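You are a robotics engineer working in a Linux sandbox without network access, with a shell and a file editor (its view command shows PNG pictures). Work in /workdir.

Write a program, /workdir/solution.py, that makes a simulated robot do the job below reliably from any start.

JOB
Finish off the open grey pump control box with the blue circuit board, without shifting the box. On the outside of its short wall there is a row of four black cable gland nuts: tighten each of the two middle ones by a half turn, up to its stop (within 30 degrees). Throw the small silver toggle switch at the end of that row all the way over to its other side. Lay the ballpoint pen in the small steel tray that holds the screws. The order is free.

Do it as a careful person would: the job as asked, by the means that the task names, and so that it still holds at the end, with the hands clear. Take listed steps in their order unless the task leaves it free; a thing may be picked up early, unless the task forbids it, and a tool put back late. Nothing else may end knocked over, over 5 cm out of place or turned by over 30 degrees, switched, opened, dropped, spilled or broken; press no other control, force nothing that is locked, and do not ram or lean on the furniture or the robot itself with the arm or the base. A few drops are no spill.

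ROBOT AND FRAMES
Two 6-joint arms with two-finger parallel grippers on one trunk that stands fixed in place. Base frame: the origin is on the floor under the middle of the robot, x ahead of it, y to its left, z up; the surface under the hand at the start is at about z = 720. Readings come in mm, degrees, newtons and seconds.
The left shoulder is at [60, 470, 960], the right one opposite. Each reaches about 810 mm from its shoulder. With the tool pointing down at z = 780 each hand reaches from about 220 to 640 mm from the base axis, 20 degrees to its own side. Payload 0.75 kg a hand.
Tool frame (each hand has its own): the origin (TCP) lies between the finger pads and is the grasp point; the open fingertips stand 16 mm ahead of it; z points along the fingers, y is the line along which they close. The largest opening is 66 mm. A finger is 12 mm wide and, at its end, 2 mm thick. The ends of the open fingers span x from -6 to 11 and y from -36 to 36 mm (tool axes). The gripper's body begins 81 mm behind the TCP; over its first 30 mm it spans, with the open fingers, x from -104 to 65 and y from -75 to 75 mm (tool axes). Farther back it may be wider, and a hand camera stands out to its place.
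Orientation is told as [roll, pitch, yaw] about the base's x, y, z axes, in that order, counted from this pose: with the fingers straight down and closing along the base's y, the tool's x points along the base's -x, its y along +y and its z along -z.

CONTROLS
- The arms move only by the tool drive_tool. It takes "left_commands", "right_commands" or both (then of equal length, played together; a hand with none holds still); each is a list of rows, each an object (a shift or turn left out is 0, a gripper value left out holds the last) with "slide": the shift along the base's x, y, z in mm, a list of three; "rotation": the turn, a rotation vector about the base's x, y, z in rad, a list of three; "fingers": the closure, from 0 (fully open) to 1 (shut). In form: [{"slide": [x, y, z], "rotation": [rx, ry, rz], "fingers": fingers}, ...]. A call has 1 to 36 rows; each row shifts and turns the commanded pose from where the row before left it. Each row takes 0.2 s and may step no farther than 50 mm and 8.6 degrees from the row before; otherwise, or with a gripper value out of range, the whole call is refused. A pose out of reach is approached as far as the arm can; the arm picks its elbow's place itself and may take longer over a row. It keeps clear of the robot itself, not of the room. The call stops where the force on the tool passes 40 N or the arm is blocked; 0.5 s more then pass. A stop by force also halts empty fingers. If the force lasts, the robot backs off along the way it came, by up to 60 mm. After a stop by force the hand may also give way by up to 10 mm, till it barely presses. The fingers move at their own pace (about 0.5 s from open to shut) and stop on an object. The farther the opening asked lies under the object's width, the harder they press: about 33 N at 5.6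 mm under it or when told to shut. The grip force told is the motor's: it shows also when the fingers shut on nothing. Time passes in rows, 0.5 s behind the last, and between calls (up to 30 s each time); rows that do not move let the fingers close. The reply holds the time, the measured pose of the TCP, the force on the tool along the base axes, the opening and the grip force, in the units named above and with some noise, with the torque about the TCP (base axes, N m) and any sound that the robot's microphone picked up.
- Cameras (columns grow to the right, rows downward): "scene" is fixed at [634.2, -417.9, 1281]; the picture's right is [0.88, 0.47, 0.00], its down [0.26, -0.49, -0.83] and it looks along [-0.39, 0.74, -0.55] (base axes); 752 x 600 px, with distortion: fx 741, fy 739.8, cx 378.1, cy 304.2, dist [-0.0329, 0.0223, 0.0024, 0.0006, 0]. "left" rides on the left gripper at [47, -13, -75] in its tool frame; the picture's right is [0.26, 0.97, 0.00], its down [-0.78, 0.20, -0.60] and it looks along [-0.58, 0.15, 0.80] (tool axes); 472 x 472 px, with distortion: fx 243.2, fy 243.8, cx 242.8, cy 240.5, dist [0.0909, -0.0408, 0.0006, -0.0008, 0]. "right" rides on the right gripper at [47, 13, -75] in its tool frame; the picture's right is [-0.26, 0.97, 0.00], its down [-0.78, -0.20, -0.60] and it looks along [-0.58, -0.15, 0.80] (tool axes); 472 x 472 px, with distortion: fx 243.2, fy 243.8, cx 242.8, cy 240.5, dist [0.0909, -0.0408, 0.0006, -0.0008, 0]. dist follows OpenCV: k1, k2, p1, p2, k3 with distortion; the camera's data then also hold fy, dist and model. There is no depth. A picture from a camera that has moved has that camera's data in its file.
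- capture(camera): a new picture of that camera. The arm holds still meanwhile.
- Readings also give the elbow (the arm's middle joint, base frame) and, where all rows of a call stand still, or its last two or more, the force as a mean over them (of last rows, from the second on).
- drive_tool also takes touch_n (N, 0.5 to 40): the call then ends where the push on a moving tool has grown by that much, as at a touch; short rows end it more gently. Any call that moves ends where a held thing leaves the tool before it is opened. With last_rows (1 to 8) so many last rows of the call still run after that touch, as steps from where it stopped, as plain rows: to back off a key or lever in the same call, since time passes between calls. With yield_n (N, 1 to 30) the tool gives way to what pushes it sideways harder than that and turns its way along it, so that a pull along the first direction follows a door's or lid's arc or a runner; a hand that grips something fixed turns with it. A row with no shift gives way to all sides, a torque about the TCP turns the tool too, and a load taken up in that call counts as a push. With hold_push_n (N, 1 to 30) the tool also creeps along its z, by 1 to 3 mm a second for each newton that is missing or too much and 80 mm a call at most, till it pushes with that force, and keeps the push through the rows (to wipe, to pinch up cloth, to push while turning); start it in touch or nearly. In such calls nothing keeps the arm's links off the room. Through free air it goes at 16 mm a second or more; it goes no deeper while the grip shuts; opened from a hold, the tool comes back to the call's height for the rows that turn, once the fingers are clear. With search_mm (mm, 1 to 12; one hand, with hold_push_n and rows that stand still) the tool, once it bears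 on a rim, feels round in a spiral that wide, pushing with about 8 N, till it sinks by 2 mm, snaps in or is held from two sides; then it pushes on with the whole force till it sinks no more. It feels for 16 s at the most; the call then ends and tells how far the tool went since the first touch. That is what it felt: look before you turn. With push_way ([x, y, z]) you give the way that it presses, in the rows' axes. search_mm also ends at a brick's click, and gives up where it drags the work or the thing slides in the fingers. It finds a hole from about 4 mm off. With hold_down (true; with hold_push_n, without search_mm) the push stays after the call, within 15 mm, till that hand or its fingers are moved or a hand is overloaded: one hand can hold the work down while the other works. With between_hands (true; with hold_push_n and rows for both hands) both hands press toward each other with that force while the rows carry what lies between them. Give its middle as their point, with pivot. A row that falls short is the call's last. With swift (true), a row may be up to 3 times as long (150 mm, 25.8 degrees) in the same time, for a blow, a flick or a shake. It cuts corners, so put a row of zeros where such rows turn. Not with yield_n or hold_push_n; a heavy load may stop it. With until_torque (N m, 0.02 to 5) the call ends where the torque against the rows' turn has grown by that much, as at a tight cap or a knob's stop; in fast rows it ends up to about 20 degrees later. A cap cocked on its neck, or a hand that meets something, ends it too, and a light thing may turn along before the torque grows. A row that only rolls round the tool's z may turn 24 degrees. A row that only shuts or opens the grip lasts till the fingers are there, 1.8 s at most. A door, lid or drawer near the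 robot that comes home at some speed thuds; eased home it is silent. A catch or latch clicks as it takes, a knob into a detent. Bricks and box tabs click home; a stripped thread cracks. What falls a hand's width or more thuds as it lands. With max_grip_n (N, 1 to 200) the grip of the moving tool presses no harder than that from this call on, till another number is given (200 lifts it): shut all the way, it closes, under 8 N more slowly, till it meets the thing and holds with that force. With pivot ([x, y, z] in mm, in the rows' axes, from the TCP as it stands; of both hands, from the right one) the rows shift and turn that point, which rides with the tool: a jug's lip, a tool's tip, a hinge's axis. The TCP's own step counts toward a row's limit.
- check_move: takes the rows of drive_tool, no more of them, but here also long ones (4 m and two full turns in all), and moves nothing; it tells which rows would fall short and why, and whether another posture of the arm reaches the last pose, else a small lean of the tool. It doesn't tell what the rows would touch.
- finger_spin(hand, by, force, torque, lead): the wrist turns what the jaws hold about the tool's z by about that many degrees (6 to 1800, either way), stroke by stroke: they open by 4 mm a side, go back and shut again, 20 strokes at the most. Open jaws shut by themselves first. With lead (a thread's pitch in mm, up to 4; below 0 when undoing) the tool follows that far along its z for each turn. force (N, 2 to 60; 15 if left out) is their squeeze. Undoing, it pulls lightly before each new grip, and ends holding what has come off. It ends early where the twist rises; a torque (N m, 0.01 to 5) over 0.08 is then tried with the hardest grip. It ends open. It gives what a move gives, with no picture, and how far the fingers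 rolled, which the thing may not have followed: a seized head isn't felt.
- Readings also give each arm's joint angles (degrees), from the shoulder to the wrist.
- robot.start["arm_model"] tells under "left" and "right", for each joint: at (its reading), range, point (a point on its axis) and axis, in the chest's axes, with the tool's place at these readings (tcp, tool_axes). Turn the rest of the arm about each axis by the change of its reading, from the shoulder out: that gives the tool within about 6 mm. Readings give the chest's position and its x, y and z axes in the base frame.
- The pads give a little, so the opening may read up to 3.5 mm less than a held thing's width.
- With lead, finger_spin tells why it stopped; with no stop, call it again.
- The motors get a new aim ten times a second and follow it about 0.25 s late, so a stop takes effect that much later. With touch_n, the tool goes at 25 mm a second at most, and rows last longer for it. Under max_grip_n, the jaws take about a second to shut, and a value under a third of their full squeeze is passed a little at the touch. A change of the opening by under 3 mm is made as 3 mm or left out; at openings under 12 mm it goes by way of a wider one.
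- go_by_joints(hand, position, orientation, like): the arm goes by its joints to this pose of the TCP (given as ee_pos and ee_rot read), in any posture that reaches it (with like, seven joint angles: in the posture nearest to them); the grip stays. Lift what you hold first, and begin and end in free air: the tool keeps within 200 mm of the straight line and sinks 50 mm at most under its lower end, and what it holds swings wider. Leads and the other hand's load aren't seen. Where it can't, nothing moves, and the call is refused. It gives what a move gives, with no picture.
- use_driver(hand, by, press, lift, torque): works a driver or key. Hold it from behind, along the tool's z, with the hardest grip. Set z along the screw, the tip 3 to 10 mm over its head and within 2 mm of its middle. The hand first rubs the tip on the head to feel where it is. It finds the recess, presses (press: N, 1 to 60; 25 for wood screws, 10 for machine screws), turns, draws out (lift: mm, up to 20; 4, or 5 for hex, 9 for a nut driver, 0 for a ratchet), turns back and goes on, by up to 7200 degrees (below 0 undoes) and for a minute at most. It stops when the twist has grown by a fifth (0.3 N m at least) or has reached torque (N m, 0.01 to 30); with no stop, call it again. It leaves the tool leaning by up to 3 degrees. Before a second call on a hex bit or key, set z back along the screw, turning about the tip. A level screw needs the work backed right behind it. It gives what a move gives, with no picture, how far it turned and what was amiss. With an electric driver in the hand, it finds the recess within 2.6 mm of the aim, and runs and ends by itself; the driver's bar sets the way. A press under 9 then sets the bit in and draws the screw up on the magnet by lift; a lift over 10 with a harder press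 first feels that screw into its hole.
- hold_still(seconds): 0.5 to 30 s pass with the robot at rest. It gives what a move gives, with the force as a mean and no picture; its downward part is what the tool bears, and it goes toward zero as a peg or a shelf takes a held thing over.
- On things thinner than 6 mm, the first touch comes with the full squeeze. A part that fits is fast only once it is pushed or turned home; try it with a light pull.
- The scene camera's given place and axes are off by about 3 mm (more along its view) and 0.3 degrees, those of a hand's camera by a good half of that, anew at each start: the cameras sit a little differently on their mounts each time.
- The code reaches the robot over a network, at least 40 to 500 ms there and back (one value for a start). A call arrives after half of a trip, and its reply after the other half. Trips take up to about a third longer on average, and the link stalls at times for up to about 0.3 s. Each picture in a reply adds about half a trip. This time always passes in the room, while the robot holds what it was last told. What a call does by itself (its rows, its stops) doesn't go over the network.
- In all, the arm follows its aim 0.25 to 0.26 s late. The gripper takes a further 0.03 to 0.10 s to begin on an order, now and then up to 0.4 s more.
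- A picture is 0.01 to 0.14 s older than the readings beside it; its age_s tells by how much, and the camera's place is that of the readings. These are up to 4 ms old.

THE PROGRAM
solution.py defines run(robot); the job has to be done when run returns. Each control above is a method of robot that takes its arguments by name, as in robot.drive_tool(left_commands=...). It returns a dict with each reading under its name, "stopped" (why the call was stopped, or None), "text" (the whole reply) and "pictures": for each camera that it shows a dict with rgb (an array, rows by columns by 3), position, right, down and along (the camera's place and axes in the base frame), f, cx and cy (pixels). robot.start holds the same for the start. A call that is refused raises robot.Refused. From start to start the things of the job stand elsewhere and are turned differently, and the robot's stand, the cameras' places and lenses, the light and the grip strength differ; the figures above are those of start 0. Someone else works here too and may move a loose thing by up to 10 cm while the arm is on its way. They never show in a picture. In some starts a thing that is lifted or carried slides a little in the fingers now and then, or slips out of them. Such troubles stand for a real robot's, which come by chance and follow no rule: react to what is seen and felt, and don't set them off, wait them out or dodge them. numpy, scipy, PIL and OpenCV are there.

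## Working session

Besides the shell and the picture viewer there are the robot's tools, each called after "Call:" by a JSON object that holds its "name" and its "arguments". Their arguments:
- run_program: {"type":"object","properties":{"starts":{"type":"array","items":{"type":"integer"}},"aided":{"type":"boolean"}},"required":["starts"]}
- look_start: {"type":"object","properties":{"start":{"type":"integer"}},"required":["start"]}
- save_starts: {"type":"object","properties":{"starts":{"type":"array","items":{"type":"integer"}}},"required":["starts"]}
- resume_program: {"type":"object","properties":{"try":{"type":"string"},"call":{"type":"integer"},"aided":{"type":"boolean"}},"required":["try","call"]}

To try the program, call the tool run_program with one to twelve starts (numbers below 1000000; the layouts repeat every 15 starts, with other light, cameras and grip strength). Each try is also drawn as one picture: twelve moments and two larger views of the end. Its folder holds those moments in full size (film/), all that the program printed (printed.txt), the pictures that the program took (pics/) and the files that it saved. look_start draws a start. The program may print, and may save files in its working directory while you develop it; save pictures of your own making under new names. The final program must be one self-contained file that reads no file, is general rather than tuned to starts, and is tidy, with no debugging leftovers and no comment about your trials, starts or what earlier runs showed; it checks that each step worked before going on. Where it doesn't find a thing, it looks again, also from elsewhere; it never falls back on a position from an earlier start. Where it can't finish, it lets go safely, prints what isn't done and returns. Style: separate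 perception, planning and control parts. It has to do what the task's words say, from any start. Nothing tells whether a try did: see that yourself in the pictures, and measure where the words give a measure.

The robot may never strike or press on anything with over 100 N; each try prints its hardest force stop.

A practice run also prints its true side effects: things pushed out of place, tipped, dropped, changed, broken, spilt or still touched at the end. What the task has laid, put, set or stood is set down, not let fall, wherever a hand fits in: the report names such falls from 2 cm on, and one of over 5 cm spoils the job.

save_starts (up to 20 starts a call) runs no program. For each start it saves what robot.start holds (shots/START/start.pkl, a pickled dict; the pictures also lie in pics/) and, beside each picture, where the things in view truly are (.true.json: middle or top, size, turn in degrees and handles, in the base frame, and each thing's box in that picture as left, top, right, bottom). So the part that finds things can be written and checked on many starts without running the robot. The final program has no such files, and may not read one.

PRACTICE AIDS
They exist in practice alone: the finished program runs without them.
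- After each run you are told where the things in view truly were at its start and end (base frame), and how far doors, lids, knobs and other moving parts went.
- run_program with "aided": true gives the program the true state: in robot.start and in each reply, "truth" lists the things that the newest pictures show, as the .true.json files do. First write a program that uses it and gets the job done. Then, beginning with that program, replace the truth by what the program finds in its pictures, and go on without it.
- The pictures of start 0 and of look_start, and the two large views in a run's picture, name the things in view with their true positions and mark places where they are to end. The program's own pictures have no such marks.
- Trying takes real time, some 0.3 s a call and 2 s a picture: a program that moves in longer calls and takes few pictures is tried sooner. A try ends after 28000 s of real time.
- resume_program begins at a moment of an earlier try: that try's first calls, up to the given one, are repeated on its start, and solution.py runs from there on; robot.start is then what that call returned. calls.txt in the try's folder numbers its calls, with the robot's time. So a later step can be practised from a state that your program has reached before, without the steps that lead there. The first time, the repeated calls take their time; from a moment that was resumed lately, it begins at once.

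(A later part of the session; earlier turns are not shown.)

Call:
{"name": "run_program", "arguments": {"starts": [3003,3006,3013,3007,3001]}}

```text
start 3003: the program ran to its end; ended at 435 s after 180 calls; force stops 0; side effects: none; picture: runs/041_start3003/film.png
truly, at the start (base frame, mm): ballpoint pen middle [269.0, -158.0, 724.0], turned -24.0 degrees; screw tray middle [264.0, 174.0, 728.0], turned -150.0 degrees; pump gland nut middle [542.0, 57.0, 767.0], turned to 0.0 degrees (shut 0.0, open 180.0); solar gland nut middle [552.0, 92.0, 767.0], turned to 0.0 degrees (shut 0.0, open 180.0); mode switch middle [556.0, 135.0, 784.0], turned to -25.0 degrees (shut -25.0, open 25.0); knurled cover screw middle [243.0, 203.0, 728.0], turned -102.0 degrees; knurled cover screw middle [255.0, 183.0, 728.0], turned -102.0 degrees; sensor gland nut middle [539.0, 26.0, 767.0], turned to 0.0 degrees (shut 0.0, open 180.0); knurled cover screw middle [266.0, 163.0, 728.0], turned -102.0 degrees; knurled cover screw middle [277.0, 143.0, 728.0], turned -102.0 degrees; minus array plug middle [501.0, -30.0, 729.0], turned 171.0 degrees; black array lead middle [467.0, 332.0, 723.0]; battery gland nut middle [559.0, 116.0, 767.0], turned to 0.0 degrees (shut 0.0, open 180.0); W fork lug middle [498.0, 405.0, 724.0], turned -33.0 degrees; plus array plug middle [468.0, -271.0, 729.0], turned 0.0 degrees; speed knob middle [642.0, -11.0, 773.0], turned to 0.0 degrees (shut 0.0, open 270.0)
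truly, at the end (base frame, mm): ballpoint pen middle [290.0, 166.0, 736.0], turned -74.0 degrees; screw tray middle [264.0, 174.0, 728.0], turned -150.0 degrees; pump gland nut middle [543.0, 58.0, 767.0], turned to 180.0 degrees (shut 0.0, open 180.0); solar gland nut middle [552.0, 92.0, 767.0], turned to 180.0 degrees (shut 0.0, open 180.0); mode switch middle [557.0, 135.0, 772.0], turned to 25.0 degrees (shut -25.0, open 25.0); black array lead middle [467.0, 332.0, 723.0]; W fork lug middle [498.0, 405.0, 724.0], turned -33.0 degrees; plus array plug middle [468.0, -271.0, 729.0], turned 0.0 degrees; red array lead middle [490.0, -543.0, 723.0]; knurled cover screw middle [243.0, 203.0, 728.0], turned -102.0 degrees; V fork lug middle [530.0, 405.0, 724.0], turned -27.0 degrees; P+ fork lug middle [525.0, -405.0, 724.0], turned 114.0 degrees; knurled cover screw middle [255.0, 183.0, 728.0], turned -102.0 degrees; knurled cover screw middle [266.0, 163.0, 728.0], turned -102.0 degrees; knurled cover screw middle [277.0, 143.0, 728.0], turned -102.0 degrees; terminal screwdriver middle [597.0, -437.0, 732.0], turned 2.0 degrees
truly, parts that move: pump gland nut turns from 0 (shut) to 180 (open) degrees: 0 at the start, 0 to 180 on the way, 180 at the end; solar gland nut turns from 0 (shut) to 180 (open) degrees: 0 at the start, 0 to 180 on the way, 180 at the end; mode switch turns from -25 (shut) to 25 (open) degrees: -25 at the start, -25 to 25 on the way, 25 at the end; sensor gland nut turns from 0 (shut) to 180 (open) degrees: 0 at the start, 0 to 0 on the way, 0 at the end; battery gland nut turns from 0 (shut) to 180 (open) degrees: 0 at the start, 0 to 0 on the way, 0 at the end; speed knob turns from 0 (shut) to 270 (open) degrees: 0 at the start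, 0 to 0 on the way, 0 at the end; P+ terminal screw turns from 0 (shut) to 360 (open) degrees: 0 at the start, 0 to 0 on the way, 0 at the end; timer knob turns from 0 (shut) to 270 (open) degrees: 0 at the start, 0 to 0 on the way, 0 at the end

start 3006: the program ran to its end; ended at 416 s after 199 calls; force stops 0; side effects: none; picture: runs/041_start3006/film.png
truly, at the start (base frame, mm): ballpoint pen middle [223.0, -68.0, 724.0], turned 53.0 degrees; screw tray middle [345.0, 100.0, 728.0], turned -178.0 degrees; pump gland nut middle [530.0, -166.0, 767.0], turned to 0.0 degrees (shut 0.0, open 180.0); solar gland nut middle [561.0, -148.0, 767.0], turned to 0.0 degrees (shut 0.0, open 180.0); mode switch middle [595.0, -121.0, 784.0], turned to -25.0 degrees (shut -25.0, open 25.0); knurled cover screw middle [341.0, 113.0, 728.0], turned -130.0 degrees; knurled cover screw middle [342.0, 90.0, 728.0], turned -130.0 degrees; knurled cover screw middle [340.0, 136.0, 728.0], turned -130.0 degrees; knurled cover screw middle [343.0, 67.0, 728.0], turned -130.0 degrees; sensor gland nut middle [506.0, -186.0, 767.0], turned to 0.0 degrees (shut 0.0, open 180.0); minus array plug middle [440.0, -199.0, 729.0], turned 127.0 degrees; TANK terminal screw middle [542.0, -247.0, 766.0], turned to 0.0 degrees (shut 0.0, open 360.0); COM2 terminal screw middle [550.0, -242.0, 766.0], turned to 0.0 degrees (shut 0.0, open 360.0); speed knob middle [552.0, -285.0, 773.0], turned to 0.0 degrees (shut 0.0, open 270.0); COM1 terminal screw middle [558.0, -236.0, 766.0], turned to 0.0 degrees (shut 0.0, open 360.0); WELL terminal screw middle [566.0, -231.0, 766.0], turned to 0.0 degrees (shut 0.0, open 360.0)
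truly, at the end (base frame, mm): ballpoint pen middle [355.0, 123.0, 736.0], turned 107.0 degrees; screw tray middle [345.0, 100.0, 728.0], turned -178.0 degrees; pump gland nut middle [532.0, -168.0, 767.0], turned to 180.0 degrees (shut 0.0, open 180.0); solar gland nut middle [563.0, -150.0, 767.0], turned to 180.0 degrees (shut 0.0, open 180.0); mode switch middle [596.0, -123.0, 772.0], turned to 25.0 degrees (shut -25.0, open 25.0); plus array plug middle [246.0, -346.0, 729.0], turned -45.0 degrees; fuse carrier middle [335.0, -653.0, 799.0], turned -135.0 degrees; P+ fork lug middle [191.0, -481.0, 724.0], turned 69.0 degrees; terminal screwdriver middle [219.0, -554.0, 732.0], turned -43.0 degrees; isolator switch middle [238.0, -702.0, 794.0], turned to 0.0 degrees (shut 0.0, open 90.0); control box cover middle [504.0, -464.0, 731.0], turned -145.0 degrees; speed knob middle [554.0, -287.0, 773.0], turned to 0.0 degrees (shut 0.0, open 270.0); timer knob middle [572.0, -314.0, 773.0], turned to 0.0 degrees (shut 0.0, open 270.0); minus array plug middle [440.0, -199.0, 729.0], turned 127.0 degrees; TANK terminal screw middle [544.0, -249.0, 766.0], turned to 0.0 degrees (shut 0.0, open 360.0); red array lead middle [68.0, -553.0, 723.0]
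truly, parts that move: pump gland nut turns from 0 (shut) to 180 (open) degrees: 0 at the start, 0 to 180 on the way, 180 at the end; solar gland nut turns from 0 (shut) to 180 (open) degrees: 0 at the start, 0 to 180 on the way, 180 at the end; mode switch turns from -25 (shut) to 25 (open) degrees: -25 at the start, -25 to 25 on the way, 25 at the end; sensor gland nut turns from 0 (shut) to 180 (open) degrees: 0 at the start, 0 to 0 on the way, 0 at the end; TANK terminal screw turns from 0 (shut) to 360 (open) degrees: 0 at the start, 0 to 0 on the way, 0 at the end; COM2 terminal screw turns from 0 (shut) to 360 (open) degrees: 0 at the start, 0 to 0 on the way, 0 at the end; speed knob turns from 0 (shut) to 270 (open) degrees: 0 at the start, 0 to 0 on the way, 0 at the end; COM1 terminal screw turns from 0 (shut) to 360 (open) degrees: 0 at the start, 0 to 0 on the way, 0 at the end

start 3013: the program ran to its end; ended at 472 s after 191 calls; force stops 0; side effects: none; picture: runs/041_start3013/film.png
truly, at the start (base frame, mm): ballpoint pen middle [227.0, -241.0, 724.0], turned -59.0 degrees; screw tray middle [361.0, 92.0, 728.0], turned 126.0 degrees; pump gland nut middle [542.0, -93.0, 767.0], turned to 0.0 degrees (shut 0.0, open 180.0); solar gland nut middle [552.0, -58.0, 767.0], turned to 0.0 degrees (shut 0.0, open 180.0); mode switch middle [556.0, -15.0, 784.0], turned to -25.0 degrees (shut -25.0, open 25.0); knurled cover screw middle [351.0, 89.0, 728.0], turned 175.0 degrees; knurled cover screw middle [369.0, 102.0, 728.0], turned 175.0 degrees; knurled cover screw middle [332.0, 75.0, 728.0], turned 175.0 degrees; knurled cover screw middle [388.0, 116.0, 728.0], turned 175.0 degrees; black array lead middle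 [467.0, 182.0, 723.0]; sensor gland nut middle [539.0, -124.0, 767.0], turned to 0.0 degrees (shut 0.0, open 180.0); minus array plug middle [501.0, -180.0, 729.0], turned 171.0 degrees; battery gland nut middle [559.0, -34.0, 767.0], turned to 0.0 degrees (shut 0.0, open 180.0); W fork lug middle [498.0, 255.0, 724.0], turned -33.0 degrees; plus array plug middle [468.0, -421.0, 729.0], turned 0.0 degrees; V fork lug middle [530.0, 255.0, 724.0], turned -27.0 degrees
truly, at the end (base frame, mm): ballpoint pen middle [393.0, 100.0, 738.0], turned -130.0 degrees; screw tray middle [361.0, 92.0, 728.0], turned 126.0 degrees; pump gland nut middle [543.0, -91.0, 767.0], turned to 180.0 degrees (shut 0.0, open 180.0); solar gland nut middle [552.0, -56.0, 767.0], turned to 180.0 degrees (shut 0.0, open 180.0); mode switch middle [557.0, -14.0, 772.0], turned to 25.0 degrees (shut -25.0, open 25.0); plus array plug middle [468.0, -421.0, 729.0], turned 0.0 degrees; W fork lug middle [498.0, 255.0, 724.0], turned -33.0 degrees; P+ fork lug middle [525.0, -555.0, 724.0], turned 114.0 degrees; V fork lug middle [530.0, 255.0, 724.0], turned -27.0 degrees; black array lead middle [467.0, 182.0, 723.0]; minus array plug middle [501.0, -180.0, 729.0], turned 171.0 degrees; knurled cover screw middle [388.0, 116.0, 728.0], turned 175.0 degrees; U fork lug middle [562.0, 255.0, 724.0], turned -22.0 degrees
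truly, parts that move: pump gland nut turns from 0 (shut) to 180 (open) degrees: 0 at the start, 0 to 180 on the way, 180 at the end; solar gland nut turns from 0 (shut) to 180 (open) degrees: 0 at the start, 0 to 180 on the way, 180 at the end; mode switch turns from -25 (shut) to 25 (open) degrees: -25 at the start, -25 to 25 on the way, 25 at the end; sensor gland nut turns from 0 (shut) to 180 (open) degrees: 0 at the start, 0 to 0 on the way, 0 at the end; battery gland nut turns from 0 (shut) to 180 (open) degrees: 0 at the start, 0 to 0 on the way, 0 at the end; COM2 terminal screw turns from 0 (shut) to 360 (open) degrees: 0 at the start, 0 to 0 on the way, 0 at the end; COM1 terminal screw turns from 0 (shut) to 360 (open) degrees: 0 at the start, 0 to 0 on the way, 0 at the end; WELL terminal screw turns from 0 (shut) to 360 (open) degrees: 0 at the start, 0 to 0 on the way, 0 at the end

start 3007: the program ran to its end; ended at 447 s after 184 calls; force stops 0; side effects: none; picture: runs/041_start3007/film.png
truly, at the start (base frame, mm): ballpoint pen middle [250.0, -7.0, 724.0], turned -112.0 degrees; screw tray middle [281.0, 183.0, 728.0], turned 31.0 degrees; pump gland nut middle [542.0, 7.0, 767.0], turned to 0.0 degrees (shut 0.0, open 180.0); solar gland nut middle [552.0, 42.0, 767.0], turned to 0.0 degrees (shut 0.0, open 180.0); mode switch middle [556.0, 85.0, 784.0], turned to -25.0 degrees (shut -25.0, open 25.0); black array lead middle [467.0, 282.0, 723.0]; knurled cover screw middle [279.0, 194.0, 728.0], turned 80.0 degrees; knurled cover screw middle [267.0, 213.0, 728.0], turned 80.0 degrees; knurled cover screw middle [291.0, 174.0, 728.0], turned 80.0 degrees; W fork lug middle [498.0, 355.0, 724.0], turned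 -33.0 degrees; knurled cover screw middle [303.0, 154.0, 728.0], turned 80.0 degrees; V fork lug middle [530.0, 355.0, 724.0], turned -27.0 degrees; sensor gland nut middle [539.0, -24.0, 767.0], turned to 0.0 degrees (shut 0.0, open 180.0); minus array plug middle [501.0, -80.0, 729.0], turned 171.0 degrees; U fork lug middle [562.0, 355.0, 724.0], turned -22.0 degrees; battery gland nut middle [559.0, 66.0, 767.0], turned to 0.0 degrees (shut 0.0, open 180.0)
truly, at the end (base frame, mm): ballpoint pen middle [260.0, 194.0, 736.0], turned 107.0 degrees; screw tray middle [281.0, 183.0, 728.0], turned 31.0 degrees; pump gland nut middle [542.0, 8.0, 767.0], turned to 180.0 degrees (shut 0.0, open 180.0); solar gland nut middle [552.0, 42.0, 767.0], turned to 180.0 degrees (shut 0.0, open 180.0); mode switch middle [556.0, 85.0, 772.0], turned to 25.0 degrees (shut -25.0, open 25.0); plus array plug middle [468.0, -321.0, 729.0], turned 0.0 degrees; knurled cover screw middle [267.0, 213.0, 728.0], turned 80.0 degrees; W fork lug middle [498.0, 355.0, 724.0], turned -33.0 degrees; knurled cover screw middle [279.0, 194.0, 728.0], turned 80.0 degrees; black array lead middle [467.0, 282.0, 723.0]; P+ fork lug middle [525.0, -455.0, 724.0], turned 114.0 degrees; knurled cover screw middle [291.0, 174.0, 728.0], turned 80.0 degrees; red array lead middle [490.0, -593.0, 723.0]; knurled cover screw middle [303.0, 154.0, 728.0], turned 80.0 degrees; terminal screwdriver middle [596.0, -487.0, 732.0], turned 2.0 degrees
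truly, parts that move: pump gland nut turns from 0 (shut) to 180 (open) degrees: 0 at the start, 0 to 180 on the way, 180 at the end; solar gland nut turns from 0 (shut) to 180 (open) degrees: 0 at the start, 0 to 180 on the way, 180 at the end; mode switch turns from -25 (shut) to 25 (open) degrees: -25 at the start, -25 to 25 on the way, 25 at the end; sensor gland nut turns from 0 (shut) to 180 (open) degrees: 0 at the start, 0 to 0 on the way, 0 at the end; battery gland nut turns from 0 (shut) to 180 (open) degrees: 0 at the start, 0 to 0 on the way, 0 at the end; W terminal screw turns from 0 (shut) to 360 (open) degrees: 0 at the start, 0 to 0 on the way, 0 at the end; WELL terminal screw turns from 0 (shut) to 360 (open) degrees: 0 at the start, 0 to 0 on the way, 0 at the end; COM1 terminal screw turns from 0 (shut) to 360 (open) degrees: 0 at the start, 0 to 0 on the way, 0 at the end

start 3001: the program ran to its end; ended at 435 s after 180 calls; force stops 0; side effects: none; picture: runs/041_start3001/film.png
truly, at the start (base frame, mm): ballpoint pen middle [379.0, -136.0, 724.0], turned 147.0 degrees; screw tray middle [338.0, 103.0, 728.0], turned 121.0 degrees; pump gland nut middle [542.0, 8.0, 767.0], turned to 0.0 degrees (shut 0.0, open 180.0); solar gland nut middle [552.0, 42.0, 767.0], turned to 0.0 degrees (shut 0.0, open 180.0); mode switch middle [556.0, 85.0, 784.0], turned to -25.0 degrees (shut -25.0, open 25.0); knurled cover screw middle [367.0, 124.0, 728.0], turned 169.0 degrees; knurled cover screw middle [347.0, 113.0, 728.0], turned 169.0 degrees; knurled cover screw middle [327.0, 101.0, 728.0], turned 169.0 degrees; black array lead middle [467.0, 282.0, 723.0]; knurled cover screw middle [308.0, 89.0, 728.0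], turned 169.0 degrees; battery gland nut middle [559.0, 66.0, 767.0], turned to 0.0 degrees (shut 0.0, open 180.0); W fork lug middle [498.0, 355.0, 724.0], turned -33.0 degrees; sensor gland nut middle [539.0, -24.0, 767.0], turned to 0.0 degrees (shut 0.0, open 180.0); minus array plug middle [501.0, -80.0, 729.0], turned 171.0 degrees; V fork lug middle [530.0, 355.0, 724.0], turned -27.0 degrees; B+ terminal screw middle [631.0, 64.0, 766.0], turned to 0.0 degrees (shut 0.0, open 360.0)
truly, at the end (base frame, mm): ballpoint pen middle [362.0, 106.0, 736.0], turned 45.0 degrees; screw tray middle [338.0, 103.0, 728.0], turned 121.0 degrees; pump gland nut middle [542.0, 8.0, 767.0], turned to 180.0 degrees (shut 0.0, open 180.0); solar gland nut middle [552.0, 43.0, 767.0], turned to 180.0 degrees (shut 0.0, open 180.0); mode switch middle [556.0, 86.0, 772.0], turned to 25.0 degrees (shut -25.0, open 25.0); plus array plug middle [469.0, -321.0, 729.0], turned 0.0 degrees; W fork lug middle [498.0, 355.0, 724.0], turned -33.0 degrees; black array lead middle [467.0, 282.0, 723.0]; P+ fork lug middle [525.0, -455.0, 724.0], turned 114.0 degrees; V fork lug middle [530.0, 355.0, 724.0], turned -27.0 degrees; red array lead middle [490.0, -593.0, 723.0]; U fork lug middle [562.0, 355.0, 724.0], turned -22.0 degrees; knurled cover screw middle [367.0, 124.0, 728.0], turned 169.0 degrees; knurled cover screw middle [347.0, 113.0, 728.0], turned 169.0 degrees; knurled cover screw middle [327.0, 101.0, 728.0], turned 169.0 degrees
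truly, parts that move: pump gland nut turns from 0 (shut) to 180 (open) degrees: 0 at the start, 0 to 180 on the way, 180 at the end; solar gland nut turns from 0 (shut) to 180 (open) degrees: 0 at the start, 0 to 180 on the way, 180 at the end; mode switch turns from -25 (shut) to 25 (open) degrees: -25 at the start, -25 to 25 on the way, 25 at the end; battery gland nut turns from 0 (shut) to 180 (open) degrees: 0 at the start, 0 to 0 on the way, 0 at the end; sensor gland nut turns from 0 (shut) to 180 (open) degrees: 0 at the start, 0 to 0 on the way, 0 at the end; B+ terminal screw turns from 0 (shut) to 360 (open) degrees: 0 at the start, 0 to 0 on the way, 0 at the end; B- terminal screw turns from 0 (shut) to 360 (open) degrees: 0 at the start, 0 to 0 on the way, 0 at the end; W terminal screw turns from 0 (shut) to 360 (open) degrees: 0 at the start, 0 to 0 on the way, 0 at the end
```

```bash
cd /workdir && cat runs/041_*/printed.txt; cd dev; OMP_NUM_THREADS=1 python3 t90.py '041_*'
```

```text
041_start3001 tip 0.74 1.44 end [-29.2 -39.8 -15.7] mid [-11.4  23.5  -2.9] rise 11.0 | tip 0.72 1.48 end [-28.7 -40.  -14.2] mid [-11.5  23.8  -3.3] rise 9.4
041_start3003 tip 0.89 1.52 end [-34.8 -40.3 -19.3] mid [-19.6  22.8  -2.7] rise 14.3 | tip 0.89 1.61 end [-35.4 -41.1 -15.5] mid [-18.6  22.8  -4.4] rise 9.5
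041_start3006 tip 0.92 1.43 end [-27.8 -39.7  -9.1] mid [-10.3  23.9   2.6] rise 10.0 | tip 0.89 1.43 end [-27.1 -38.9  -6.4] mid [-9.3 24.6  5.5] rise 10.3
041_start3007 tip 0.92 1.13 end [-26.9 -44.4 -14.4] mid [-11.6  19.8  -3.1] rise 9.7 | tip 0.91 1.17 end [-27.5 -44.1 -14.1] mid [-10.8  19.7  -2.4] rise 10.1
041_start3013 but 0.87 1.27 end [-28.  -36.6 -10.5] mid [-13.2  30.   -0.5] rise 8.3 | but 0.88 1.28 end [-28.1 -36.4 -10.7] mid [-13.1  30.2  -0.6] rise 8.4
```

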